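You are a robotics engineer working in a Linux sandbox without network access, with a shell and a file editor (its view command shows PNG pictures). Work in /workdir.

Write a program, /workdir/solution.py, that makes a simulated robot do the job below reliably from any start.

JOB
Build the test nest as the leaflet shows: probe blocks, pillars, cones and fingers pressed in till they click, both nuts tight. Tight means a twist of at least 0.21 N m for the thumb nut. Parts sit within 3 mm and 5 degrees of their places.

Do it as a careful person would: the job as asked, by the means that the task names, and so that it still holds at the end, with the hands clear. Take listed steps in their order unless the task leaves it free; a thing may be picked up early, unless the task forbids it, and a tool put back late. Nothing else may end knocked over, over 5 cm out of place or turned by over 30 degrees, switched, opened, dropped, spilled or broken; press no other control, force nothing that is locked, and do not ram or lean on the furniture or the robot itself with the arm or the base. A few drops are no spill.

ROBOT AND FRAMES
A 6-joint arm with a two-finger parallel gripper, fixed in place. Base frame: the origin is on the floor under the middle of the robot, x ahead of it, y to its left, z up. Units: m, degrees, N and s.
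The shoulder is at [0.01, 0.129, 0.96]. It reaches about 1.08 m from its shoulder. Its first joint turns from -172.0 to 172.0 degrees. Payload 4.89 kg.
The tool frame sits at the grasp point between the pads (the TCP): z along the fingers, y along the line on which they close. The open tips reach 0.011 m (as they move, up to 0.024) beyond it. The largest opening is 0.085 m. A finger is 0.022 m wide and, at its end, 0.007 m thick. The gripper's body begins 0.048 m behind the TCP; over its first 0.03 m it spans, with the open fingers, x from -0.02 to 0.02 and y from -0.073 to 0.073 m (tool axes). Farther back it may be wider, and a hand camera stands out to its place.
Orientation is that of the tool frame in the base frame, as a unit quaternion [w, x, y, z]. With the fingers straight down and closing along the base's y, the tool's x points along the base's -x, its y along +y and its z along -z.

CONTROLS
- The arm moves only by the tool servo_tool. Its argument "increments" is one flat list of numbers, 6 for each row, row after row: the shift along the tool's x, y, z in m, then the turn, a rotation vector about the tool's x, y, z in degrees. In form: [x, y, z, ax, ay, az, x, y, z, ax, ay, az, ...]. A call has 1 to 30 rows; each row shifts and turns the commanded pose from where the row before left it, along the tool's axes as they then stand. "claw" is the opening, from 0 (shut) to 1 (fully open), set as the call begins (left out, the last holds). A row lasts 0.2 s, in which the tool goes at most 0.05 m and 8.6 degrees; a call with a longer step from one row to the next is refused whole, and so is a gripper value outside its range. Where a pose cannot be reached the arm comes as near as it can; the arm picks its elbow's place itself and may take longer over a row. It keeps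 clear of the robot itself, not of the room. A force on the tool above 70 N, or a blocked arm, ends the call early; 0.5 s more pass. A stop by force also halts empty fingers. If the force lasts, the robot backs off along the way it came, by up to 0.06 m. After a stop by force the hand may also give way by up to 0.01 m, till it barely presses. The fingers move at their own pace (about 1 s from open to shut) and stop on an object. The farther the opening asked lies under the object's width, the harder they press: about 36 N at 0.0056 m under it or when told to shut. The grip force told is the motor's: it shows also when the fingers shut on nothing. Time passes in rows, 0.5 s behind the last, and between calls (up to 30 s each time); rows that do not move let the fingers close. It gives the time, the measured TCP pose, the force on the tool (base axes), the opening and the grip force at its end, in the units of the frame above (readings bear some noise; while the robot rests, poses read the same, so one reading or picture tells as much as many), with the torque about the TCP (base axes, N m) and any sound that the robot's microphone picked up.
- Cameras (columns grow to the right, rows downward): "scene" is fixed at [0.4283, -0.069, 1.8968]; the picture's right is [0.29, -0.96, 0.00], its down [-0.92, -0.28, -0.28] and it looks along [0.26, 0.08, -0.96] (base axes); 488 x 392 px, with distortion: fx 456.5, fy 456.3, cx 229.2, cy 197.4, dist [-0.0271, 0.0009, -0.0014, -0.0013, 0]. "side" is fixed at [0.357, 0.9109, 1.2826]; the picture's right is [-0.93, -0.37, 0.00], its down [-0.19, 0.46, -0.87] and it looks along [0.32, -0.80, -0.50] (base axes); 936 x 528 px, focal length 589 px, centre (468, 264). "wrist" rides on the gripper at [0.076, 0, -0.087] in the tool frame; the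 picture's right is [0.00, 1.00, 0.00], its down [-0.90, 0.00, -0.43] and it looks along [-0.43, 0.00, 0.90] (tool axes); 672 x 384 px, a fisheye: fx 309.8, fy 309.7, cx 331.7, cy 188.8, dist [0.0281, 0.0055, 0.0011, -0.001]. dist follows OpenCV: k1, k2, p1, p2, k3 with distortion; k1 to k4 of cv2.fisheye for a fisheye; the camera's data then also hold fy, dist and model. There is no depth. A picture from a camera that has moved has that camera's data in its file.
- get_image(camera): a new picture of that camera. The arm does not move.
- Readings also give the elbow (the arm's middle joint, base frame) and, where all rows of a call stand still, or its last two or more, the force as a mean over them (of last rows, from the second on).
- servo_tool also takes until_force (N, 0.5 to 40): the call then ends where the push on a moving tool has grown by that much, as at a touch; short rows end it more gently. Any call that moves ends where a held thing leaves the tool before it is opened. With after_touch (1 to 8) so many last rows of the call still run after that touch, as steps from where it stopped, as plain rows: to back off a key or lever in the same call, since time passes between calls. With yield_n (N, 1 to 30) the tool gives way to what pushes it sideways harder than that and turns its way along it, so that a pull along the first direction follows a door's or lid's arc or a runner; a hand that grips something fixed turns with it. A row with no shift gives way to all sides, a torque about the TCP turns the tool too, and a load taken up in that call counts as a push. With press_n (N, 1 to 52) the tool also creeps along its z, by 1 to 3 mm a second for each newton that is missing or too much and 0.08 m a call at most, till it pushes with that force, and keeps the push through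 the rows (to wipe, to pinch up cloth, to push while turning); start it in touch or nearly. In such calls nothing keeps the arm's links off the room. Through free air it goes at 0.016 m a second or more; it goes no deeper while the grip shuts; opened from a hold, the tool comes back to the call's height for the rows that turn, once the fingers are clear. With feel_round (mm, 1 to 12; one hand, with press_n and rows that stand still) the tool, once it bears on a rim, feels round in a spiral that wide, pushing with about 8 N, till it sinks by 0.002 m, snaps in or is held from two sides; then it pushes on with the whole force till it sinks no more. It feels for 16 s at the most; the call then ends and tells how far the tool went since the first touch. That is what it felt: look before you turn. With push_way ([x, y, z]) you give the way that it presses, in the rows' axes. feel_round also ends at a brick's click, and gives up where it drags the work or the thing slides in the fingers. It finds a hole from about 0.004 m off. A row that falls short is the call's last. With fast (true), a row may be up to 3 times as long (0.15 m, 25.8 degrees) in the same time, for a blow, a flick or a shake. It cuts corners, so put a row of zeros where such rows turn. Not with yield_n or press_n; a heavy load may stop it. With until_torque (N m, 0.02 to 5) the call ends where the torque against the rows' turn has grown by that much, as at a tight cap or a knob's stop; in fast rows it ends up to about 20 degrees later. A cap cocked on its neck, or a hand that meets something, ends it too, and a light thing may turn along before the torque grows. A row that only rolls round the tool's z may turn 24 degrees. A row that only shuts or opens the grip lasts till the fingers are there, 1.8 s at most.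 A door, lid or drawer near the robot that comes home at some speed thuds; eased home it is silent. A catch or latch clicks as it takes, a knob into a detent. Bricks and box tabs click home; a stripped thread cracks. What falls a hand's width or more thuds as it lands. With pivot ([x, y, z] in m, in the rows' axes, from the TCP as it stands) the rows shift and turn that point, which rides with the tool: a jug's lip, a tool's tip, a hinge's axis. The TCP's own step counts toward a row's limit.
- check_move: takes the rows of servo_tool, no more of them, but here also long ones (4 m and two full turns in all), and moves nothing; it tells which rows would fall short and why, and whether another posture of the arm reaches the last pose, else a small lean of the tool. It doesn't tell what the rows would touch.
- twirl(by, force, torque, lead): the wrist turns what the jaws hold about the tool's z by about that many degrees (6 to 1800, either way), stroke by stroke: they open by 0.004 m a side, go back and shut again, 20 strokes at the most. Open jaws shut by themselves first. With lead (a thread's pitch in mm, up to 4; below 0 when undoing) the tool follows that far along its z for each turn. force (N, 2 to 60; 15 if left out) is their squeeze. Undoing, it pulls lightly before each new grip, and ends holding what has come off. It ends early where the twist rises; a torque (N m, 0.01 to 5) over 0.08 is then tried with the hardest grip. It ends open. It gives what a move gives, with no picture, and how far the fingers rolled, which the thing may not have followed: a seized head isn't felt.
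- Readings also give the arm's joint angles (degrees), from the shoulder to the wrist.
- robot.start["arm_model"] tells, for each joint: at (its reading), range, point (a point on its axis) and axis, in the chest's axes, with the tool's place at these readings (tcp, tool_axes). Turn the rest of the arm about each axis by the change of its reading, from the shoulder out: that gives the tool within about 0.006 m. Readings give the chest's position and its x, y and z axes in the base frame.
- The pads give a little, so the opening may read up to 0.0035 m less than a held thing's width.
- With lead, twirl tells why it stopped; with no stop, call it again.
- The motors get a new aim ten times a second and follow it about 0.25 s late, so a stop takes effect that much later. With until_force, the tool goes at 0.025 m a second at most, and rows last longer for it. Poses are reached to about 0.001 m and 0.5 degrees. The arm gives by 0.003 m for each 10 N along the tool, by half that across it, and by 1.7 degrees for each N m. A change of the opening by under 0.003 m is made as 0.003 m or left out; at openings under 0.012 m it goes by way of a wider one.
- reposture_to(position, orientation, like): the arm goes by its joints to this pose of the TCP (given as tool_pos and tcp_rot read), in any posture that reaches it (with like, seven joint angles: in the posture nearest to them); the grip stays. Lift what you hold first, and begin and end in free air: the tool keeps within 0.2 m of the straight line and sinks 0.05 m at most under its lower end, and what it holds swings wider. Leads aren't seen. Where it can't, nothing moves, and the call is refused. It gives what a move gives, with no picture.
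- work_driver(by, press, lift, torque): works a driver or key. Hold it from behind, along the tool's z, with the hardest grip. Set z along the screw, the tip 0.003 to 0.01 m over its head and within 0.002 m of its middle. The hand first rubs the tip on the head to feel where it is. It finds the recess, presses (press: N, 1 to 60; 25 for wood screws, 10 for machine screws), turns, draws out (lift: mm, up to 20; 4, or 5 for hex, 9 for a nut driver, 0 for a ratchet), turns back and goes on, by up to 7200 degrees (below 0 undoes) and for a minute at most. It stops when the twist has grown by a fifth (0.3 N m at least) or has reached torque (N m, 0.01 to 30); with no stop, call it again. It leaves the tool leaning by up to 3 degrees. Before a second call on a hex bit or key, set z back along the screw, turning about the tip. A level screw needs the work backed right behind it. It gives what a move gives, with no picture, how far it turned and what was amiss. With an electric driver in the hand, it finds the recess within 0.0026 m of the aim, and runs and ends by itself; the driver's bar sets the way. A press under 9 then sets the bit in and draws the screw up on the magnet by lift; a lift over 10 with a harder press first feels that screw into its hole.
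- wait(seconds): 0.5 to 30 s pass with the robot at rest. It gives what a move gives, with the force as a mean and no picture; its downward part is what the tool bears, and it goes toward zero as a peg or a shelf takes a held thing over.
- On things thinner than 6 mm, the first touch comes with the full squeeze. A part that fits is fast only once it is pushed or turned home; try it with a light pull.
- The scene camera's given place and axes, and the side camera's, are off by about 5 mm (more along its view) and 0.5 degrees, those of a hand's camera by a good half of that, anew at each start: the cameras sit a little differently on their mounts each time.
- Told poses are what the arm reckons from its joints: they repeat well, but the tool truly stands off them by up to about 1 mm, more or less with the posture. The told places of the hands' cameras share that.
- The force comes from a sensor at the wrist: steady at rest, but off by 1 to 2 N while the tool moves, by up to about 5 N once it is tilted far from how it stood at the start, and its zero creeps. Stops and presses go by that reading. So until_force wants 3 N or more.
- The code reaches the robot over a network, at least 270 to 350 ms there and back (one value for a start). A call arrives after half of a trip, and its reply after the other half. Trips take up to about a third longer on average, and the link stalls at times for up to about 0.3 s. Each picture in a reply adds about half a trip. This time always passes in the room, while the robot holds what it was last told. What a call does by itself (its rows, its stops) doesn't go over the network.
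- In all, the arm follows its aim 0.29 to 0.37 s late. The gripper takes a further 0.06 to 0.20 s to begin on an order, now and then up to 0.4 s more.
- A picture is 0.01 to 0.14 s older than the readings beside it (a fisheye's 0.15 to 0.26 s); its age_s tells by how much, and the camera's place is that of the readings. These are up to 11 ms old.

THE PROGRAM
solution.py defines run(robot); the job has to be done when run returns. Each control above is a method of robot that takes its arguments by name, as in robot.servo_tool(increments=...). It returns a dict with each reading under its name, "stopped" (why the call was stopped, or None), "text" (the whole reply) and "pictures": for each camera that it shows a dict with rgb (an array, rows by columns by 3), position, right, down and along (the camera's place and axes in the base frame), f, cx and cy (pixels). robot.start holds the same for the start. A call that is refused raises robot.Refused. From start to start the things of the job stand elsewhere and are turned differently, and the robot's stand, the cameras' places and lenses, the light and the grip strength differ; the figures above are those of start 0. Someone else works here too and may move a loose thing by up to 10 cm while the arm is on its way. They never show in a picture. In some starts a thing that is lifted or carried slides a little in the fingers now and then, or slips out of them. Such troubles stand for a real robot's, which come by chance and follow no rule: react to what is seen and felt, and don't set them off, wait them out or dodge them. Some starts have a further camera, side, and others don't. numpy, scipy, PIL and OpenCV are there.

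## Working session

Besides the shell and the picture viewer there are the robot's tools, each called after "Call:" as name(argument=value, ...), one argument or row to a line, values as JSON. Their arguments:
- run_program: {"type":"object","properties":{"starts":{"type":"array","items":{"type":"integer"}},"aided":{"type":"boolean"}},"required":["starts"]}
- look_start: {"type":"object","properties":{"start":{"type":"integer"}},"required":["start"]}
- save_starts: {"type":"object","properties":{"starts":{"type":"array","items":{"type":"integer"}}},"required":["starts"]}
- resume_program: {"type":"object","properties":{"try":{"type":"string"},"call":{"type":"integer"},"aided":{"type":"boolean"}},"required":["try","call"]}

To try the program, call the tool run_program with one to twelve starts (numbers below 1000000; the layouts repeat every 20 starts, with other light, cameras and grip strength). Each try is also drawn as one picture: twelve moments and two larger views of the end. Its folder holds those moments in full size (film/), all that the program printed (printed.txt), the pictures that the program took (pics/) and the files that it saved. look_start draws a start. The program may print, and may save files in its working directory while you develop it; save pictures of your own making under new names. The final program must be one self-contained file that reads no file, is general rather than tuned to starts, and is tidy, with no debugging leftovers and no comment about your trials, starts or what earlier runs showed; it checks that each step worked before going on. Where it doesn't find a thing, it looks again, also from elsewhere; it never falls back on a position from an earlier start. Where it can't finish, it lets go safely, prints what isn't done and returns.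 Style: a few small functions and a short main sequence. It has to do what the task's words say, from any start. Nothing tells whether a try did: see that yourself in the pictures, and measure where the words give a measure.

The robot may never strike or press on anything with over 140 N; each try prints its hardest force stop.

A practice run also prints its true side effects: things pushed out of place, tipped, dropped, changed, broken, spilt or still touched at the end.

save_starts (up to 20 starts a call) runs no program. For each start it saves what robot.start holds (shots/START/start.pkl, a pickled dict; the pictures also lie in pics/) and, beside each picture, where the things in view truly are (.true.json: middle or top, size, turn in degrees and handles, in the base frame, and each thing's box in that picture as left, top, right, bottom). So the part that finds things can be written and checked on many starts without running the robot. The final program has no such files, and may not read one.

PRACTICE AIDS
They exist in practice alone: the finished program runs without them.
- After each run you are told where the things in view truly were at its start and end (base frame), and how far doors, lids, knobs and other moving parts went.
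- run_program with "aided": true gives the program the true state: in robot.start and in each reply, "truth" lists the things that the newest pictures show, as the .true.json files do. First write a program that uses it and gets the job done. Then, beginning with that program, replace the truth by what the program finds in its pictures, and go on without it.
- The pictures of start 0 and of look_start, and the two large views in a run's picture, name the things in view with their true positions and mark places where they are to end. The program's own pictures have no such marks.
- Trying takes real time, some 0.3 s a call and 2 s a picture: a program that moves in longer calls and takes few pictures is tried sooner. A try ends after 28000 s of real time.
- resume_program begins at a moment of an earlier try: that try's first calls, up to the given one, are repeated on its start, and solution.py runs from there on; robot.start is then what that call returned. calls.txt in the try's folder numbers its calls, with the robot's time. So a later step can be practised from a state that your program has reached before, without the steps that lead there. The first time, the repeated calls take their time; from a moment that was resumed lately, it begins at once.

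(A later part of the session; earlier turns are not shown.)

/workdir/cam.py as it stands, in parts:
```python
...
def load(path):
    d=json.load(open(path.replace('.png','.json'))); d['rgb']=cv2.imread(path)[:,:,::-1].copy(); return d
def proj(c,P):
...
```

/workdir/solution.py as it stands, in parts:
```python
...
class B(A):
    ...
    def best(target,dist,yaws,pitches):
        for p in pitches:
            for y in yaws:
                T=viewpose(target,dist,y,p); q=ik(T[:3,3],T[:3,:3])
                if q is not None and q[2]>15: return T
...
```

Call:
run_program(
  starts=[10,11,12,13,14,15,16,17,18,19],
  aided=true,
)

```text
start 10: the program ran to its end; ended at 114 s after 93 calls; force stops 0; side effects: none; picture: runs/008_start10/film.png
truly, at the start (base frame, m): nest base middle [0.638, 0.106, 0.8], turned -78.0 degrees; carrier plate middle [0.483, -0.2, 0.771], turned -92.0 degrees; reference board middle [0.644, -0.115, 0.764], turned 82.0 degrees; spacer sleeve middle [0.451, -0.016, 0.76], turned 95.0 degrees; spacer sleeve middle [0.854, -0.184, 0.76], turned 170.0 degrees; press bar middle [0.45, 0.13, 0.762], turned -90.0 degrees; red probe block middle [0.406, 0.356, 0.753], turned -160.0 degrees; blue probe block middle [0.404, 0.489, 0.761], turned -94.0 degrees; yellow probe block middle [0.725, 0.418, 0.752], turned -164.0 degrees; support pillar middle [0.64, 0.537, 0.747], turned 45.0 degrees; support pillar middle [0.43, 0.58, 0.747], turned 104.0 degrees; support pillar middle [0.499, 0.565, 0.747], turned 110.0 degrees; support pillar middle [0.44, 0.268, 0.747], turned 139.0 degrees; guide cone middle [0.38, 0.329, 0.746], turned -99.0 degrees; guide cone middle [0.694, 0.429, 0.746], turned -109.0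 degrees; guide cone middle [0.72, 0.299, 0.746], turned 31.0 degrees
truly, at the end (base frame, m): nest base middle [0.638, 0.106, 0.8], turned -78.0 degrees; carrier plate middle [0.483, -0.2, 0.771], turned -92.0 degrees; reference board middle [0.644, -0.115, 0.764], turned 82.0 degrees; spacer sleeve middle [0.451, -0.016, 0.76], turned 95.0 degrees; spacer sleeve middle [0.854, -0.184, 0.76], turned 170.0 degrees; press bar middle [0.45, 0.13, 0.762], turned -90.0 degrees; red probe block middle [0.406, 0.356, 0.753], turned -160.0 degrees; blue probe block middle [0.404, 0.489, 0.761], turned -94.0 degrees; yellow probe block middle [0.725, 0.418, 0.752], turned -164.0 degrees; support pillar middle [0.64, 0.537, 0.747], turned 45.0 degrees; support pillar middle [0.43, 0.58, 0.747], turned 104.0 degrees; support pillar middle [0.499, 0.565, 0.747], turned 110.0 degrees; support pillar middle [0.44, 0.268, 0.747], turned 139.0 degrees; guide cone middle [0.38, 0.329, 0.746], turned -99.0 degrees; guide cone middle [0.694, 0.429, 0.746], turned -109.0 degrees; guide cone middle [0.72, 0.299, 0.746], turned 31.0 degrees

start 11: the program ran to its end; ended at 114 s after 93 calls; force stops 0; side effects: none; picture: runs/008_start11/film.png
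truly, at the start (base frame, m): nest base middle [0.805, -0.07, 0.8], turned -90.0 degrees; carrier plate middle [0.638, -0.332, 0.771], turned -71.0 degrees; reference board middle [0.829, -0.286, 0.764], turned -73.0 degrees; spacer sleeve middle [0.896, -0.598, 0.76], turned 129.0 degrees; spacer sleeve middle [0.794, -0.525, 0.76], turned 53.0 degrees; press bar middle [0.674, -0.076, 0.762], turned 92.0 degrees; red probe block middle [0.741, 0.343, 0.75], turned 31.0 degrees; blue probe block middle [0.811, 0.372, 0.749], turned 171.0 degrees; yellow probe block middle [0.596, 0.037, 0.752], turned -148.0 degrees; support pillar middle [0.607, 0.138, 0.747], turned 126.0 degrees; support pillar middle [0.581, 0.078, 0.747], turned 57.0 degrees; support pillar middle [0.92, 0.145, 0.747], turned 175.0 degrees; support pillar middle [0.907, -0.111, 0.747], turned 82.0 degrees; guide cone middle [0.588, 0.253, 0.746], turned -172.0 degrees; guide cone middle [0.604, 0.167, 0.746], turned -98.0 degrees; guide cone middle [0.95, 0.222, 0.746], turned 67.0 degrees
truly, at the end (base frame, m): nest base middle [0.805, -0.07, 0.8], turned -90.0 degrees; carrier plate middle [0.638, -0.332, 0.771], turned -71.0 degrees; reference board middle [0.829, -0.286, 0.764], turned -73.0 degrees; spacer sleeve middle [0.896, -0.598, 0.76], turned 129.0 degrees; spacer sleeve middle [0.794, -0.525, 0.76], turned 53.0 degrees; press bar middle [0.674, -0.076, 0.762], turned 92.0 degrees; red probe block middle [0.741, 0.343, 0.75], turned 31.0 degrees; blue probe block middle [0.811, 0.372, 0.749], turned 171.0 degrees; yellow probe block middle [0.596, 0.037, 0.752], turned -148.0 degrees; support pillar middle [0.607, 0.138, 0.747], turned 126.0 degrees; support pillar middle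 [0.581, 0.078, 0.747], turned 57.0 degrees; support pillar middle [0.92, 0.145, 0.747], turned 175.0 degrees; support pillar middle [0.907, -0.111, 0.747], turned 82.0 degrees; guide cone middle [0.588, 0.253, 0.746], turned -172.0 degrees; guide cone middle [0.604, 0.167, 0.746], turned -98.0 degrees; guide cone middle [0.95, 0.222, 0.746], turned 67.0 degrees

start 12: the program ran to its end; ended at 112 s after 93 calls; force stops 0; side effects: none; picture: runs/008_start12/film.png
truly, at the start (base frame, m): nest base middle [0.734, 0.061, 0.8], turned -75.0 degrees; carrier plate middle [0.578, -0.225, 0.771], turned -89.0 degrees; reference board middle [0.758, -0.155, 0.764], turned -88.0 degrees; spacer sleeve middle [0.73, -0.378, 0.76], turned 148.0 degrees; spacer sleeve middle [0.557, -0.083, 0.76], turned 104.0 degrees; press bar middle [0.546, 0.098, 0.762], turned -91.0 degrees; red probe block middle [0.836, 0.333, 0.75], turned 51.0 degrees; blue probe block middle [0.501, 0.358, 0.749], turned -88.0 degrees; yellow probe block middle [0.728, 0.235, 0.754], turned 7.0 degrees; support pillar middle [0.579, 0.492, 0.747], turned 115.0 degrees; support pillar middle [0.503, 0.445, 0.747], turned -21.0 degrees; support pillar middle [0.8, 0.47, 0.747], turned -74.0 degrees; support pillar middle [0.679, 0.527, 0.747], turned -50.0 degrees; guide cone middle [0.594, 0.209, 0.746], turned 16.0 degrees; guide cone middle [0.771, 0.538, 0.746], turned 170.0 degrees; guide cone middle [0.839, 0.261, 0.746], turned -1.0 degrees
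truly, at the end (base frame, m): nest base middle [0.734, 0.061, 0.8], turned -75.0 degrees; carrier plate middle [0.578, -0.225, 0.771], turned -89.0 degrees; reference board middle [0.758, -0.155, 0.764], turned -88.0 degrees; spacer sleeve middle [0.73, -0.378, 0.76], turned 148.0 degrees; spacer sleeve middle [0.557, -0.083, 0.76], turned 104.0 degrees; press bar middle [0.546, 0.098, 0.762], turned -91.0 degrees; red probe block middle [0.836, 0.333, 0.75], turned 51.0 degrees; blue probe block middle [0.501, 0.358, 0.749], turned -88.0 degrees; yellow probe block middle [0.728, 0.235, 0.754], turned 7.0 degrees; support pillar middle [0.579, 0.492, 0.747], turned 115.0 degrees; support pillar middle [0.503, 0.445, 0.747], turned -21.0 degrees; support pillar middle [0.8, 0.47, 0.747], turned -74.0 degrees; support pillar middle [0.679, 0.527, 0.747], turned -50.0 degrees; guide cone middle [0.594, 0.209, 0.746], turned 16.0 degrees; guide cone middle [0.771, 0.538, 0.746], turned 170.0 degrees; guide cone middle [0.839, 0.261, 0.746], turned -1.0 degrees

start 13: the program ran to its end; ended at 120 s after 93 calls; force stops 0; side effects: none; picture: runs/008_start13/film.png
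truly, at the start (base frame, m): nest base middle [0.698, -0.086, 0.8], turned -93.0 degrees; carrier plate middle [0.595, -0.355, 0.771], turned -90.0 degrees; reference board middle [0.766, -0.311, 0.764], turned -72.0 degrees; spacer sleeve middle [0.792, -0.42, 0.768], turned 155.0 degrees; spacer sleeve middle [0.497, -0.271, 0.76], turned 106.0 degrees; press bar middle [0.535, -0.098, 0.761], turned -99.0 degrees; red probe block middle [0.822, 0.085, 0.75], turned 113.0 degrees; blue probe block middle [0.884, 0.238, 0.749], turned 172.0 degrees; yellow probe block middle [0.685, 0.14, 0.767], turned -90.0 degrees; support pillar middle [0.729, 0.087, 0.747], turned -15.0 degrees; support pillar middle [0.599, 0.061, 0.747], turned -132.0 degrees; support pillar middle [0.852, 0.165, 0.747], turned -1.0 degrees; support pillar middle [0.645, 0.332, 0.747], turned 163.0 degrees; guide cone middle [0.9, 0.297, 0.746], turned -41.0 degrees; guide cone middle [0.486, 0.267, 0.746], turned 108.0 degrees; guide cone middle [0.497, 0.184, 0.746], turned 113.0 degrees
truly, at the end (base frame, m): nest base middle [0.698, -0.086, 0.8], turned -93.0 degrees; carrier plate middle [0.595, -0.355, 0.771], turned -90.0 degrees; reference board middle [0.766, -0.311, 0.764], turned -72.0 degrees; spacer sleeve middle [0.792, -0.42, 0.768], turned 155.0 degrees; spacer sleeve middle [0.497, -0.271, 0.76], turned 106.0 degrees; press bar middle [0.535, -0.098, 0.761], turned -99.0 degrees; red probe block middle [0.822, 0.085, 0.75], turned 113.0 degrees; blue probe block middle [0.884, 0.238, 0.749], turned 172.0 degrees; yellow probe block middle [0.685, 0.14, 0.767], turned -90.0 degrees; support pillar middle [0.729, 0.087, 0.747], turned -15.0 degrees; support pillar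 middle [0.599, 0.061, 0.747], turned -132.0 degrees; support pillar middle [0.852, 0.165, 0.747], turned -1.0 degrees; support pillar middle [0.645, 0.332, 0.747], turned 163.0 degrees; guide cone middle [0.9, 0.297, 0.746], turned -41.0 degrees; guide cone middle [0.486, 0.267, 0.746], turned 108.0 degrees; guide cone middle [0.497, 0.184, 0.746], turned 113.0 degrees

start 14: the program ran to its end; ended at 110 s after 93 calls; force stops 0; side effects: none; picture: runs/008_start14/film.png
truly, at the start (base frame, m): nest base middle [0.778, 0.047, 0.8], turned 89.0 degrees; carrier plate middle [0.629, -0.224, 0.771], turned -86.0 degrees; reference board middle [0.792, -0.2, 0.763], turned 178.0 degrees; spacer sleeve middle [0.66, -0.37, 0.76], turned 31.0 degrees; spacer sleeve middle [0.923, -0.274, 0.76], turned 93.0 degrees; press bar middle [0.636, 0.053, 0.762], turned -99.0 degrees; red probe block middle [0.55, 0.217, 0.75], turned 60.0 degrees; blue probe block middle [0.541, 0.134, 0.749], turned -36.0 degrees; yellow probe block middle [0.735, 0.29, 0.767], turned -90.0 degrees; support pillar middle [0.564, 0.47, 0.747], turned 27.0 degrees; support pillar middle [0.649, 0.534, 0.747], turned 135.0 degrees; support pillar middle [0.762, 0.225, 0.747], turned -79.0 degrees; support pillar middle [0.891, 0.179, 0.747], turned -63.0 degrees; guide cone middle [0.548, 0.37, 0.746], turned -64.0 degrees; guide cone middle [0.622, 0.189, 0.746], turned 179.0 degrees; guide cone middle [0.68, 0.201, 0.746], turned 70.0 degrees
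truly, at the end (base frame, m): nest base middle [0.778, 0.047, 0.8], turned 89.0 degrees; carrier plate middle [0.629, -0.224, 0.771], turned -86.0 degrees; reference board middle [0.792, -0.2, 0.763], turned 178.0 degrees; spacer sleeve middle [0.66, -0.37, 0.76], turned 31.0 degrees; spacer sleeve middle [0.923, -0.274, 0.76], turned 93.0 degrees; press bar middle [0.636, 0.053, 0.762], turned -99.0 degrees; red probe block middle [0.55, 0.217, 0.75], turned 60.0 degrees; blue probe block middle [0.541, 0.134, 0.749], turned -36.0 degrees; yellow probe block middle [0.735, 0.29, 0.767], turned -90.0 degrees; support pillar middle [0.564, 0.47, 0.747], turned 27.0 degrees; support pillar middle [0.649, 0.534, 0.747], turned 135.0 degrees; support pillar middle [0.762, 0.225, 0.747], turned -79.0 degrees; support pillar middle [0.891, 0.179, 0.747], turned -63.0 degrees; guide cone middle [0.548, 0.37, 0.746], turned -64.0 degrees; guide cone middle [0.622, 0.189, 0.746], turned 179.0 degrees; guide cone middle [0.68, 0.201, 0.746], turned 70.0 degrees

start 15: the program ran to its end; ended at 109 s after 93 calls; force stops 0; side effects: none; picture: runs/008_start15/film.png
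truly, at the start (base frame, m): nest base middle [0.655, 0.08, 0.8], turned -90.0 degrees; carrier plate middle [0.509, -0.332, 0.769], turned 101.0 degrees; reference board middle [0.693, -0.138, 0.764], turned -37.0 degrees; spacer sleeve middle [0.869, -0.161, 0.76], turned 0.0 degrees; spacer sleeve middle [0.819, -0.371, 0.76], turned -42.0 degrees; press bar middle [0.443, 0.113, 0.746], turned -93.0 degrees; red probe block middle [0.43, 0.35, 0.75], turned 162.0 degrees; blue probe block middle [0.787, 0.248, 0.749], turned 12.0 degrees; yellow probe block middle [0.773, 0.417, 0.752], turned -112.0 degrees; support pillar middle [0.504, 0.227, 0.747], turned 49.0 degrees; support pillar middle [0.581, 0.222, 0.747], turned 101.0 degrees; support pillar middle [0.787, 0.379, 0.747], turned 141.0 degrees; support pillar middle [0.552, 0.488, 0.747], turned 23.0 degrees; guide cone middle [0.469, 0.5, 0.746], turned 77.0 degrees; guide cone middle [0.786, 0.19, 0.746], turned 134.0 degrees; guide cone middle [0.442, 0.401, 0.746], turned -167.0 degrees
truly, at the end (base frame, m): nest base middle [0.655, 0.08, 0.8], turned -90.0 degrees; carrier plate middle [0.509, -0.332, 0.769], turned 101.0 degrees; reference board middle [0.693, -0.138, 0.764], turned -37.0 degrees; spacer sleeve middle [0.869, -0.161, 0.76], turned 0.0 degrees; spacer sleeve middle [0.819, -0.371, 0.76], turned -42.0 degrees; press bar middle [0.443, 0.113, 0.746], turned -93.0 degrees; red probe block middle [0.43, 0.35, 0.75], turned 162.0 degrees; blue probe block middle [0.787, 0.248, 0.749], turned 12.0 degrees; yellow probe block middle [0.773, 0.417, 0.752], turned -112.0 degrees; support pillar middle [0.504, 0.227, 0.747], turned 49.0 degrees; support pillar middle [0.581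, 0.222, 0.747], turned 101.0 degrees; support pillar middle [0.787, 0.379, 0.747], turned 141.0 degrees; support pillar middle [0.552, 0.488, 0.747], turned 23.0 degrees; guide cone middle [0.469, 0.5, 0.746], turned 77.0 degrees; guide cone middle [0.786, 0.19, 0.746], turned 134.0 degrees; guide cone middle [0.442, 0.401, 0.746], turned -167.0 degrees

start 16: the program ran to its end; ended at 114 s after 93 calls; force stops 0; side effects: none; picture: runs/008_start16/film.png
truly, at the start (base frame, m): nest base middle [0.67, 0.119, 0.8], turned -96.0 degrees; carrier plate middle [0.508, -0.167, 0.771], turned -93.0 degrees; reference board middle [0.708, -0.091, 0.764], turned -85.0 degrees; spacer sleeve middle [0.863, -0.187, 0.76], turned -75.0 degrees; spacer sleeve middle [0.885, -0.137, 0.76], turned -148.0 degrees; press bar middle [0.5, 0.13, 0.762], turned -90.0 degrees; red probe block middle [0.602, 0.581, 0.75], turned -8.0 degrees; blue probe block middle [0.494, 0.566, 0.749], turned -108.0 degrees; yellow probe block middle [0.77, 0.297, 0.752], turned 11.0 degrees; support pillar middle [0.789, 0.492, 0.747], turned -96.0 degrees; support pillar middle [0.555, 0.578, 0.747], turned 43.0 degrees; support pillar middle [0.442, 0.121, 0.747], turned 122.0 degrees; support pillar middle [0.43, 0.366, 0.747], turned -84.0 degrees; guide cone middle [0.552, 0.199, 0.746], turned -161.0 degrees; guide cone middle [0.548, 0.24, 0.746], turned -30.0 degrees; guide cone middle [0.811, 0.497, 0.746], turned 42.0 degrees
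truly, at the end (base frame, m): nest base middle [0.67, 0.119, 0.8], turned -96.0 degrees; carrier plate middle [0.508, -0.167, 0.771], turned -93.0 degrees; reference board middle [0.708, -0.091, 0.764], turned -85.0 degrees; spacer sleeve middle [0.863, -0.187, 0.76], turned -75.0 degrees; spacer sleeve middle [0.885, -0.137, 0.76], turned -148.0 degrees; press bar middle [0.5, 0.13, 0.762], turned -90.0 degrees; red probe block middle [0.602, 0.581, 0.75], turned -8.0 degrees; blue probe block middle [0.494, 0.566, 0.749], turned -108.0 degrees; yellow probe block middle [0.77, 0.297, 0.752], turned 11.0 degrees; support pillar middle [0.789, 0.492, 0.747], turned -96.0 degrees; support pillar middle [0.555, 0.578, 0.747], turned 43.0 degrees; support pillar middle [0.442, 0.121, 0.747], turned 122.0 degrees; support pillar middle [0.43, 0.366, 0.747], turned -84.0 degrees; guide cone middle [0.552, 0.199, 0.746], turned -161.0 degrees; guide cone middle [0.548, 0.24, 0.746], turned -30.0 degrees; guide cone middle [0.811, 0.497, 0.746], turned 42.0 degrees

start 17: the program ran to its end; ended at 113 s after 93 calls; force stops 0; side effects: none; picture: runs/008_start17/film.png
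truly, at the start (base frame, m): nest base middle [0.778, 0.006, 0.8], turned -92.0 degrees; carrier plate middle [0.65, -0.26, 0.771], turned -88.0 degrees; reference board middle [0.868, -0.208, 0.764], turned -66.0 degrees; spacer sleeve middle [0.779, -0.366, 0.76], turned -88.0 degrees; spacer sleeve middle [0.991, -0.29, 0.76], turned -48.0 degrees; press bar middle [0.646, 0.006, 0.762], turned -83.0 degrees; red probe block middle [0.925, 0.153, 0.75], turned 170.0 degrees; blue probe block middle [0.677, 0.488, 0.749], turned 110.0 degrees; yellow probe block middle [0.915, 0.019, 0.752], turned -127.0 degrees; support pillar middle [0.745, 0.179, 0.747], turned -118.0 degrees; support pillar middle [0.587, 0.17, 0.747], turned -94.0 degrees; support pillar middle [0.901, 0.229, 0.747], turned -139.0 degrees; support pillar middle [0.655, 0.189, 0.747], turned 176.0 degrees; guide cone middle [0.685, 0.158, 0.746], turned 50.0 degrees; guide cone middle [0.966, 0.341, 0.746], turned -121.0 degrees; guide cone middle [0.584, 0.005, 0.746], turned -43.0 degrees
truly, at the end (base frame, m): nest base middle [0.778, 0.006, 0.8], turned -92.0 degrees; carrier plate middle [0.65, -0.26, 0.771], turned -88.0 degrees; reference board middle [0.868, -0.208, 0.764], turned -66.0 degrees; spacer sleeve middle [0.779, -0.366, 0.76], turned -88.0 degrees; spacer sleeve middle [0.991, -0.29, 0.76], turned -48.0 degrees; press bar middle [0.646, 0.006, 0.762], turned -83.0 degrees; red probe block middle [0.925, 0.153, 0.75], turned 170.0 degrees; blue probe block middle [0.677, 0.488, 0.749], turned 110.0 degrees; yellow probe block middle [0.915, 0.019, 0.752], turned -127.0 degrees; support pillar middle [0.745, 0.179, 0.747], turned -118.0 degrees; support pillar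 middle [0.587, 0.17, 0.747], turned -94.0 degrees; support pillar middle [0.901, 0.229, 0.747], turned -139.0 degrees; support pillar middle [0.655, 0.189, 0.747], turned 176.0 degrees; guide cone middle [0.685, 0.158, 0.746], turned 50.0 degrees; guide cone middle [0.966, 0.341, 0.746], turned -121.0 degrees; guide cone middle [0.584, 0.005, 0.746], turned -43.0 degrees

start 18: the program ran to its end; ended at 113 s after 93 calls; force stops 0; side effects: none; picture: runs/008_start18/film.png
truly, at the start (base frame, m): nest base middle [0.616, 0.078, 0.8], turned -85.0 degrees; carrier plate middle [0.488, -0.209, 0.771], turned -86.0 degrees; reference board middle [0.659, -0.136, 0.764], turned -82.0 degrees; spacer sleeve middle [0.902, -0.268, 0.76], turned 5.0 degrees; spacer sleeve middle [0.553, -0.371, 0.76], turned 103.0 degrees; press bar middle [0.408, 0.042, 0.755], turned 92.0 degrees; red probe block middle [0.78, 0.329, 0.75], turned -5.0 degrees; blue probe block middle [0.434, 0.462, 0.767], turned -139.0 degrees; yellow probe block middle [0.479, 0.585, 0.752], turned -119.0 degrees; support pillar middle [0.375, 0.49, 0.747], turned 132.0 degrees; support pillar middle [0.515, 0.511, 0.747], turned 126.0 degrees; support pillar middle [0.405, 0.219, 0.747], turned 60.0 degrees; support pillar middle [0.698, 0.234, 0.747], turned -173.0 degrees; guide cone middle [0.756, 0.411, 0.746], turned 48.0 degrees; guide cone middle [0.499, -0.034, 0.746], turned -154.0 degrees; guide cone middle [0.453, 0.206, 0.746], turned -15.0 degrees
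truly, at the end (base frame, m): nest base middle [0.616, 0.078, 0.8], turned -85.0 degrees; carrier plate middle [0.488, -0.209, 0.771], turned -86.0 degrees; reference board middle [0.659, -0.136, 0.764], turned -82.0 degrees; spacer sleeve middle [0.902, -0.268, 0.76], turned 5.0 degrees; spacer sleeve middle [0.553, -0.371, 0.76], turned 103.0 degrees; press bar middle [0.408, 0.042, 0.755], turned 92.0 degrees; red probe block middle [0.78, 0.329, 0.75], turned -5.0 degrees; blue probe block middle [0.434, 0.462, 0.767], turned -139.0 degrees; yellow probe block middle [0.479, 0.585, 0.752], turned -119.0 degrees; support pillar middle [0.375, 0.49, 0.747], turned 132.0 degrees; support pillar middle [0.515, 0.511, 0.747], turned 126.0 degrees; support pillar middle [0.405, 0.219, 0.747], turned 60.0 degrees; support pillar middle [0.698, 0.234, 0.747], turned -173.0 degrees; guide cone middle [0.756, 0.411, 0.746], turned 48.0 degrees; guide cone middle [0.499, -0.034, 0.746], turned -154.0 degrees; guide cone middle [0.453, 0.206, 0.746], turned -15.0 degrees

start 19: the program ran to its end; ended at 119 s after 93 calls; force stops 0; side effects: none; picture: runs/008_start19/film.png
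truly, at the start (base frame, m): nest base middle [0.639, -0.091, 0.8], turned -87.0 degrees; carrier plate middle [0.439, -0.362, 0.771], turned -110.0 degrees; reference board middle [0.653, -0.296, 0.764], turned -83.0 degrees; spacer sleeve middle [0.794, -0.397, 0.76], turned -67.0 degrees; spacer sleeve middle [0.579, -0.459, 0.76], turned -157.0 degrees; press bar middle [0.407, -0.105, 0.746], turned -90.0 degrees; red probe block middle [0.407, 0.26, 0.753], turned 163.0 degrees; blue probe block middle [0.503, 0.061, 0.749], turned 131.0 degrees; yellow probe block middle [0.583, 0.069, 0.752], turned -21.0 degrees; support pillar middle [0.702, 0.323, 0.747], turned -64.0 degrees; support pillar middle [0.386, 0.212, 0.747], turned -42.0 degrees; support pillar middle [0.402, 0.342, 0.747], turned -89.0 degrees; support pillar middle [0.745, 0.224, 0.747], turned 57.0 degrees; guide cone middle [0.413, 0.391, 0.746], turned -56.0 degrees; guide cone middle [0.664, 0.378, 0.746], turned -141.0 degrees; guide cone middle [0.436, 0.062, 0.746], turned -105.0 degrees
truly, at the end (base frame, m): nest base middle [0.639, -0.091, 0.8], turned -87.0 degrees; carrier plate middle [0.439, -0.362, 0.771], turned -110.0 degrees; reference board middle [0.653, -0.296, 0.764], turned -83.0 degrees; spacer sleeve middle [0.794, -0.397, 0.76], turned -67.0 degrees; spacer sleeve middle [0.579, -0.459, 0.76], turned -157.0 degrees; press bar middle [0.407, -0.105, 0.746], turned -90.0 degrees; red probe block middle [0.407, 0.26, 0.753], turned 163.0 degrees; blue probe block middle [0.503, 0.061, 0.749], turned 131.0 degrees; yellow probe block middle [0.583, 0.069, 0.752], turned -21.0 degrees; support pillar middle [0.702, 0.323, 0.747], turned -64.0 degrees; support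 pillar middle [0.386, 0.212, 0.747], turned -42.0 degrees; support pillar middle [0.402, 0.342, 0.747], turned -89.0 degrees; support pillar middle [0.745, 0.224, 0.747], turned 57.0 degrees; guide cone middle [0.413, 0.391, 0.746], turned -56.0 degrees; guide cone middle [0.664, 0.378, 0.746], turned -141.0 degrees; guide cone middle [0.436, 0.062, 0.746], turned -105.0 degrees
```

```bash
cd /workdir && mkdir -p data && for i in 0 1 2 3 4 5 6 7 8 9; do cp runs/007_start$i/log.pkl data/$i.pkl; done; for i in 10 11 12 13 14 15 16 17 18 19; do cp runs/008_start$i/log.pkl data/$i.pkl; done; du -sh data runs; df -h . | tail -1
cat > mos.py <<'E'
import pickle,sys,cv2,numpy as np
from cam import *
def mosaic(L,res=0.001,z=0.75,x0=0.33,x1=1.06,y0=-0.68,y1=0.7):
    X,Y=np.meshgrid(np.arange(x1,x0,-res),np.arange(y1,y0,-res),indexing='ij'); P=np.stack([X,Y,X*0+z],-1)
    out=np.zeros(X.shape+(3,),np.uint8); best=np.full(X.shape,9.)
    for l in L:
        if l['tag']!='survey': continue
        c=l['pic']; m=proj(c,P).astype(np.float32); d=P-np.array(c['position']); s=np.hypot(d[...,0],d[...,1])/-d[...,2]
        ok=(m[...,0]>2)&(m[...,0]<669)&(m[...,1]>2)&(m[...,1]<381)&~((m[...,1]>225)&(abs(m[...,0]-332)<215))&(s<best)
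        im=cv2.remap(c['rgb'],m[...,0],m[...,1],cv2.INTER_LINEAR); out[ok]=im[ok]; best[ok]=s[ok]
    return out
if __name__=='__main__':
    ims=[mosaic(pickle.load(open(f'data/{a}.pkl','rb'))) for a in sys.argv[1:]]
    cv2.imwrite('v/a.jpg',np.vstack(ims)[:,:,::-1],[1,90])
E
python mos.py 10 13
```

```text
447M	data
894M	runs
/dev/vda        252G  2.8G   79G   4% /
```

View /workdir/v/a.jpg

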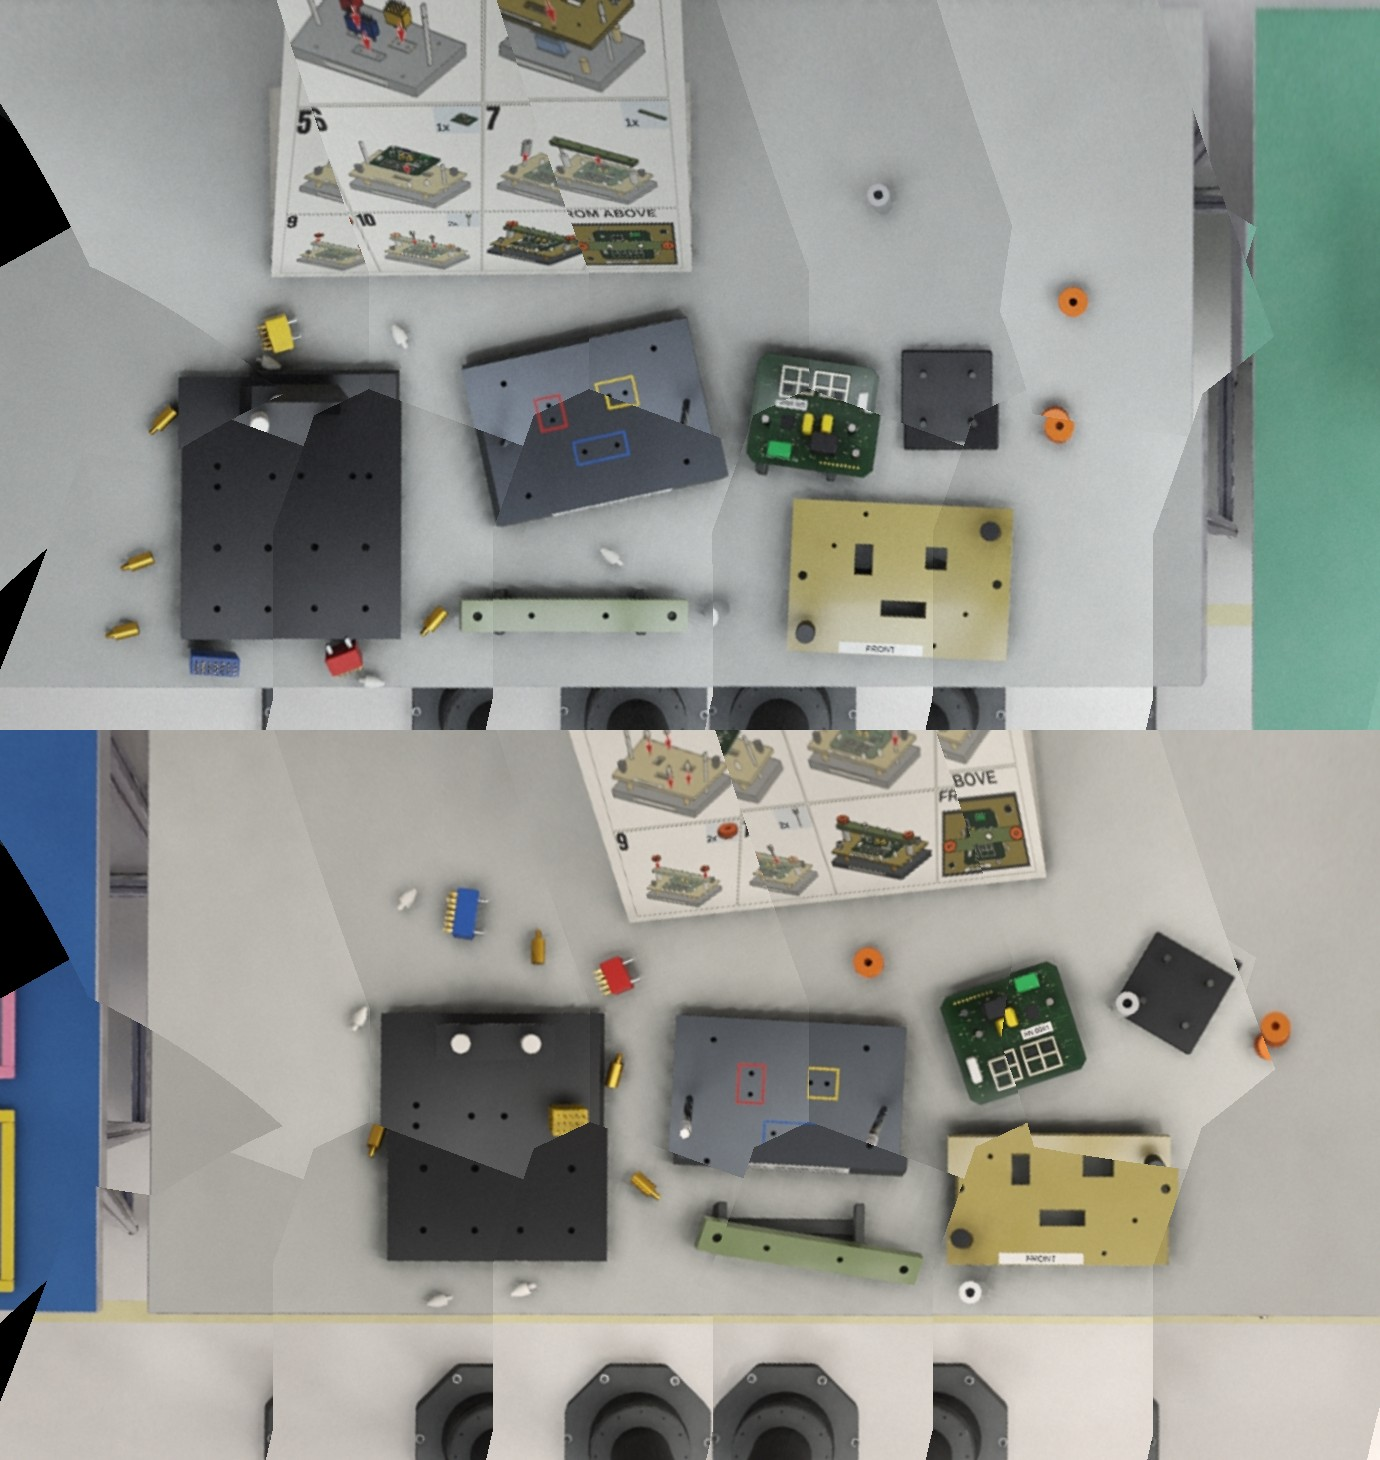

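```bash
cd /workdir && cat > close.py <<'E'
import pickle,sys,cv2,numpy as np
from cam import *
pat=sys.argv[1]; ims=[]
for a in sys.argv[2:]:
    L=pickle.load(open(f'data/{a}.pkl','rb'))
    for l in L:
        if any(p in l['tag'] for p in pat.split(',')) and '[' in l['tag']:
            c=l['pic']; P=eval(l['tag'][l['tag'].index('['):]); u,v=proj(c,P).astype(int)
            im=np.pad(c['rgb'],((60,60),(60,60),(0,0)))[v+10:v+110,u+10:u+110]
            im=cv2.resize(im,(250,250),interpolation=cv2.INTER_CUBIC); cv2.putText(im,a,(5,20),0,.6,(255,0,255),2); ims.append(im)
while len(ims)%6: ims.append(ims[0]*0)
cv2.imwrite('v/a.jpg',np.vstack([np.hstack(ims[i:i+6]) for i in range(0,len(ims),6)])[:,:,::-1],[1,90])
E
python close.py block 10 11 12 13 14 15 16 17 18 19
```

```text
(no output)
```

View /workdir/v/a.jpg

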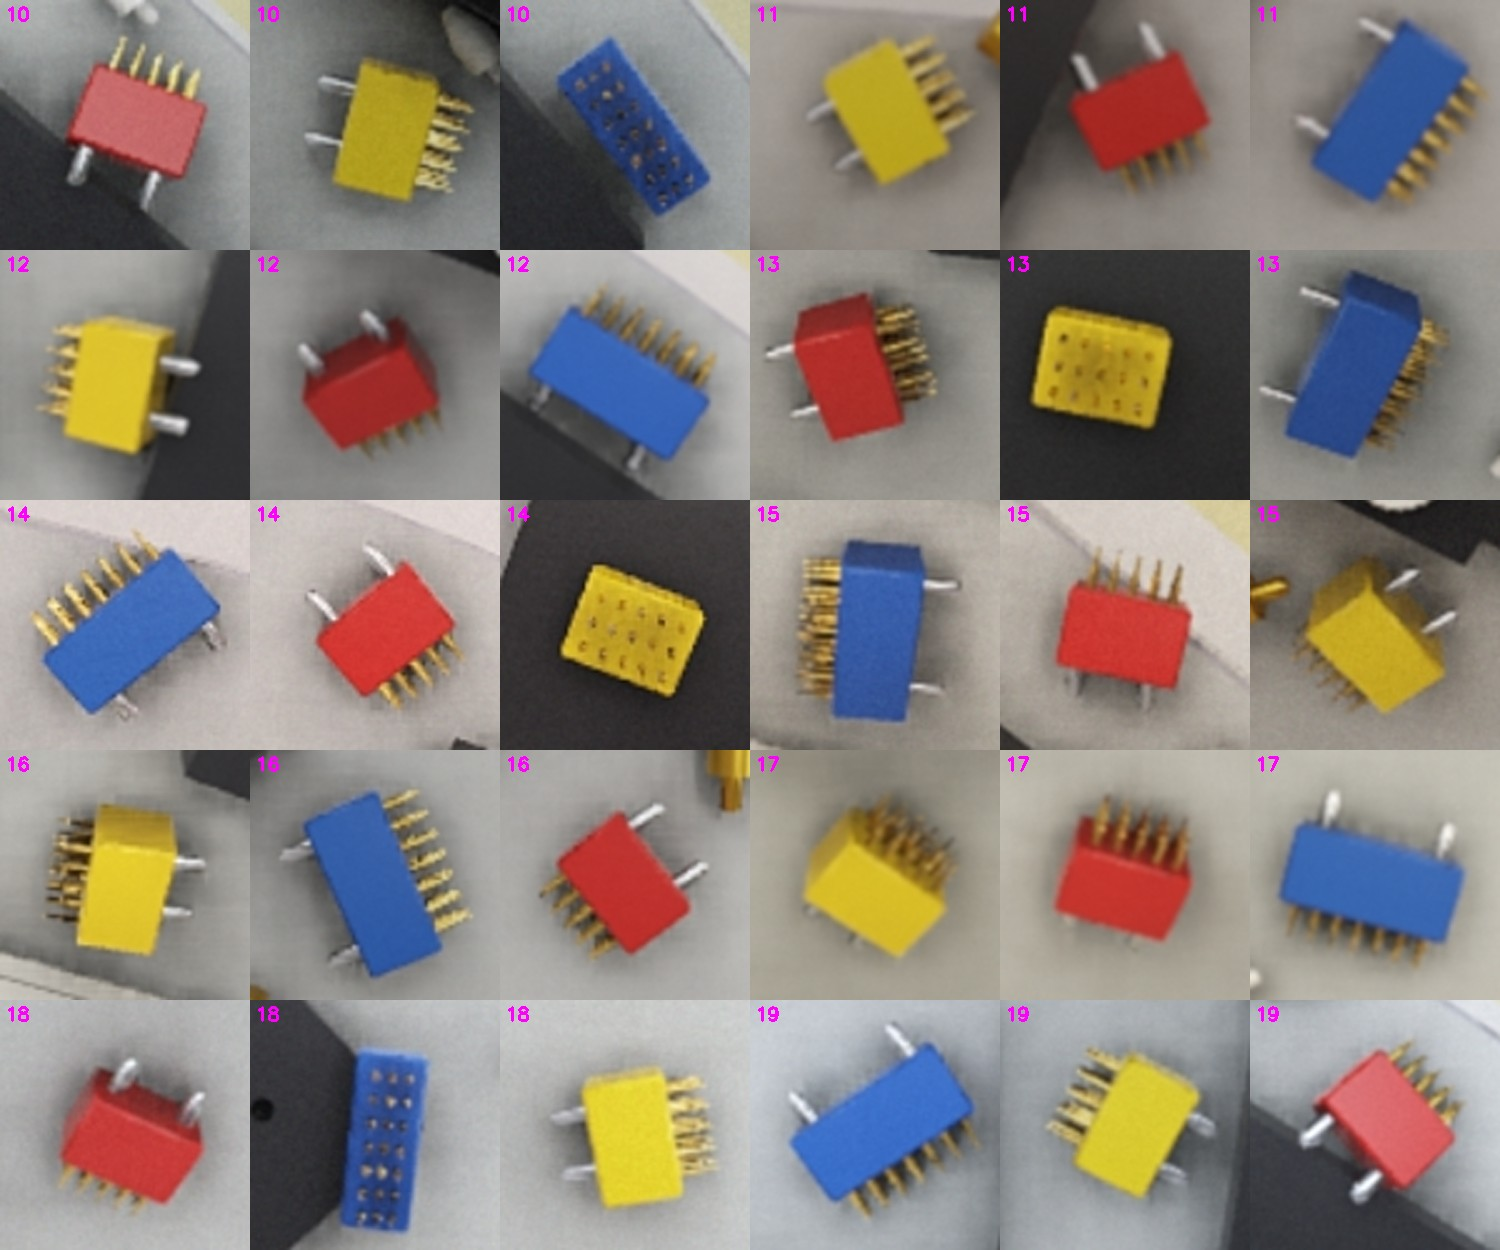

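```bash
cd /workdir && sed -i 's/\[v+10:v+110,u+10:u+110\]/[v+60-H:v+60+H,u+60-H:u+60+H]/; s/^pat=/import os; H=int(os.environ.get("H",50))\npat=/' close.py && H=32 python close.py cone 10 11 12 13 14 15 16 17 18 19
```

```text
(no output)
```

View /workdir/v/a.jpg

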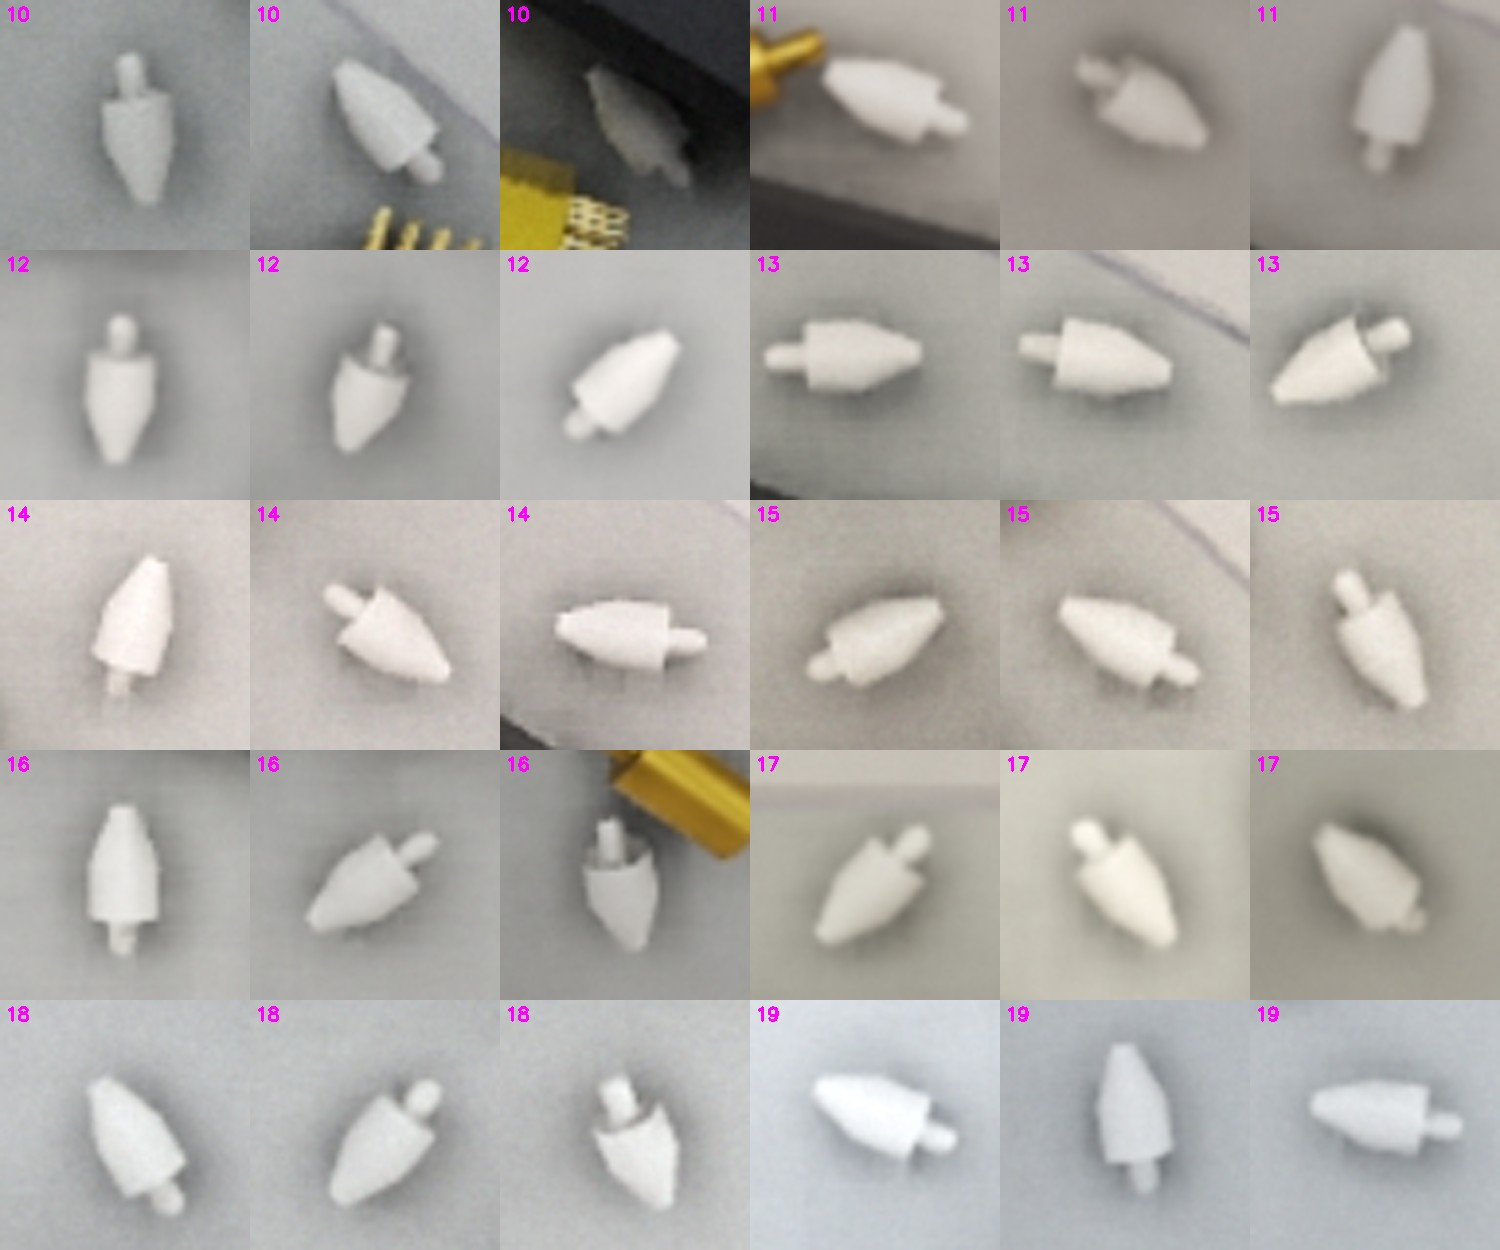

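```bash
cd /workdir && python - <<'E'
import pickle,numpy as np,json
np.set_printoptions(precision=4,suppress=True,linewidth=200)
L=pickle.load(open('data/10.pkl','rb'))
print({k:v for k,v in L[0]['pic'].items() if k!='rgb'}); print({k:v for k,v in L[0]['o'].items() if k not in('truth',)})
T={}
for i in range(20):
    L=pickle.load(open(f'data/{i}.pkl','rb'))
    seen={}
    for l in L:
        for t in l['truth'] or []: seen[(t['name'],tuple(t['centre']))]=t
    T[i]=list(seen.values()); print(i,len(L),len(T[i]),end=' | ')
    for l in L: l['o'].pop('truth',None); l.pop('truth',None)
    pickle.dump(L,open(f'data/{i}.pkl','wb'))
json.dump(T,open('data/truth.json','w'))
for t in T[10]: print(t)
for t in T[18]: print(t['name'],t['size'],t.get('tilt'))
E
du -sh data; H=45 python close.py sleeve 10 11 12 13 7 15 16 17 18
```

```text
{'position': array([ 0.5191, -0.5616,  1.0942]), 'right': array([-0.9399,  0.3414,  0.0005]), 'down': array([0.3361, 0.9249, 0.1778]), 'along': array([ 0.0602,  0.1673, -0.9841]), 'f': 309.8, 'cx': 331.7, 'cy': 188.8, 'fy': 309.7, 'dist': array([ 0.0281,  0.0055,  0.0011, -0.001 ]), 'model': 'fisheye', 'age_s': 0.22}
{'stopped': None, 'text': "t: 3.2\ntool_pos: [0.5349, -0.5136, 0.9905]\ntcp_rot: [-0.109, -0.569, 0.812, -0.075]\nwrist_force: [-0.1, -0.7, -0.5]\nft_torque: [0.08, 0.01, -0.01]\nopening: 0.0851\ngrip_force: 0.0\njoint angles: [-53.9, 26.7, 0.0, 82.7, 118.0, 102.6, -124.9]\nelbow: [0.1779, -0.1501, 1.3399]\njoints allow a turn about the tool's z of: [300.0, -50.0]\nchest position: [0.0001, -0.0001, 0.9598]\nchest axes: [[1.0, -0.0001, 0.0], [0.0001, 1.0, 0.0], [0.0, 0.0, 1.0]]", 't': 3.2, 'tool_pos': [0.5349, -0.5136, 0.9905], 'tcp_rot': [-0.109, -0.569, 0.812, -0.075], 'wrist_force': [-0.1, -0.7, -0.5], 'ft_torque': [0.08, 0.01, -0.01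], 'opening': 0.0851, 'grip_force': 0.0, 'joint angles': [-53.9, 26.7, 0.0, 82.7, 118.0, 102.6, -124.9], 'elbow': [0.1779, -0.1501, 1.3399], "joints allow a turn about the tool's z of": [300.0, -50.0], 'chest position': [0.0001, -0.0001, 0.9598], 'chest axes': [[1.0, -0.0001, 0.0], [0.0001, 1.0, 0.0], [0.0, 0.0, 1.0]]}
0 27 16 | 1 31 16 | 2 16 16 | 3 29 16 | 4 32 17 | 5 31 16 | 6 31 16 | 7 31 16 | 8 31 16 | 9 31 16 | 10 31 16 | 11 31 16 | 12 31 16 | 13 31 16 | 14 31 16 | 15 31 16 | 16 31 16 | 17 31 16 | 18 31 16 | 19 31 16 | {'name': 'nest base', 'centre': [0.638, 0.106, 0.8], 'size': [0.23, 0.16, 0.119], 'yaw': -78.0, 'tilt': 0, 'foot_top_z': [0.74, 0.859]}
{'name': 'carrier plate', 'centre': [0.483, -0.2, 0.771], 'size': [0.22, 0.146, 0.03], 'yaw': -92.0, 'tilt': 0, 'foot_top_z': [0.756, 0.786]}
{'name': 'reference board', 'centre': [0.644, -0.115, 0.764], 'size': [0.125, 0.11, 0.017], 'yaw': 82.0, 'tilt': 0, 'foot_top_z': [0.756, 0.773]}
{'name': 'spacer sleeve', 'centre': [0.451, -0.016, 0.76], 'size': [0.02, 0.02, 0.04], 'yaw': 95.0, 'tilt': 0, 'foot_top_z': [0.74, 0.78]}
{'name': 'spacer sleeve', 'centre': [0.854, -0.184, 0.76], 'size': [0.02, 0.02, 0.04], 'yaw': 170.0, 'tilt': 0, 'foot_top_z': [0.74, 0.78]}
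{'name': 'press bar', 'centre': [0.45, 0.13, 0.762], 'size': [0.226, 0.03, 0.012], 'yaw': -90.0, 'tilt': 0, 'foot_top_z': [0.756, 0.768]}
{'name': 'red probe block', 'centre': [0.406, 0.356, 0.753], 'size': [0.02, 0.032, 0.041], 'yaw': -160.0, 'tilt': 109, 'foot_top_z': [0.737, 0.769]}
{'name': 'blue probe block', 'centre': [0.404, 0.489, 0.761], 'size': [0.046, 0.018, 0.041], 'yaw': -94.0, 'tilt': 0, 'foot_top_z': [0.74, 0.781]}
{'name': 'yellow probe block', 'centre': [0.725, 0.418, 0.752], 'size': [0.032, 0.024, 0.041], 'yaw': -164.0, 'tilt': 90, 'foot_top_z': [0.74, 0.764]}
{'name': 'support pillar', 'centre': [0.64, 0.537, 0.747], 'size': [0.014, 0.014, 0.034], 'yaw': 45.0, 'tilt': 90, 'foot_top_z': [0.74, 0.754]}
{'name': 'support pillar', 'centre': [0.43, 0.58, 0.747], 'size': [0.014, 0.014, 0.034], 'yaw': 104.0, 'tilt': 90, 'foot_top_z': [0.74, 0.754]}
{'name': 'support pillar', 'centre': [0.499, 0.565, 0.747], 'size': [0.014, 0.014, 0.034], 'yaw': 110.0, 'tilt': 90, 'foot_top_z': [0.74, 0.754]}
{'name': 'support pillar', 'centre': [0.44, 0.268, 0.747], 'size': [0.014, 0.014, 0.034], 'yaw': 139.0, 'tilt': 90, 'foot_top_z': [0.74, 0.754]}
{'name': 'guide cone', 'centre': [0.38, 0.329, 0.746], 'size': [0.012, 0.012, 0.026], 'yaw': -99.0, 'tilt': 90, 'foot_top_z': [0.74, 0.752]}
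{'name': 'guide cone', 'centre': [0.694, 0.429, 0.746], 'size': [0.012, 0.012, 0.026], 'yaw': -109.0, 'tilt': 90, 'foot_top_z': [0.74, 0.752]}
{'name': 'guide cone', 'centre': [0.72, 0.299, 0.746], 'size': [0.012, 0.012, 0.026], 'yaw': 31.0, 'tilt': 90, 'foot_top_z': [0.74, 0.752]}
nest base [0.23, 0.16, 0.119] 0
carrier plate [0.22, 0.146, 0.03] 0
reference board [0.125, 0.11, 0.017] 0
spacer sleeve [0.02, 0.02, 0.04] 0
spacer sleeve [0.02, 0.02, 0.04] 0
press bar [0.226, 0.03, 0.012] 90
red probe block [0.02, 0.032, 0.041] 90
blue probe block [0.046, 0.018, 0.041] 0
yellow probe block [0.032, 0.024, 0.041] 90
support pillar [0.014, 0.014, 0.034] 90
support pillar [0.014, 0.014, 0.034] 90
support pillar [0.014, 0.014, 0.034] 90
support pillar [0.014, 0.014, 0.034] 90
guide cone [0.012, 0.012, 0.026] 90
guide cone [0.012, 0.012, 0.026] 90
guide cone [0.012, 0.012, 0.026] 90
444M	data
```

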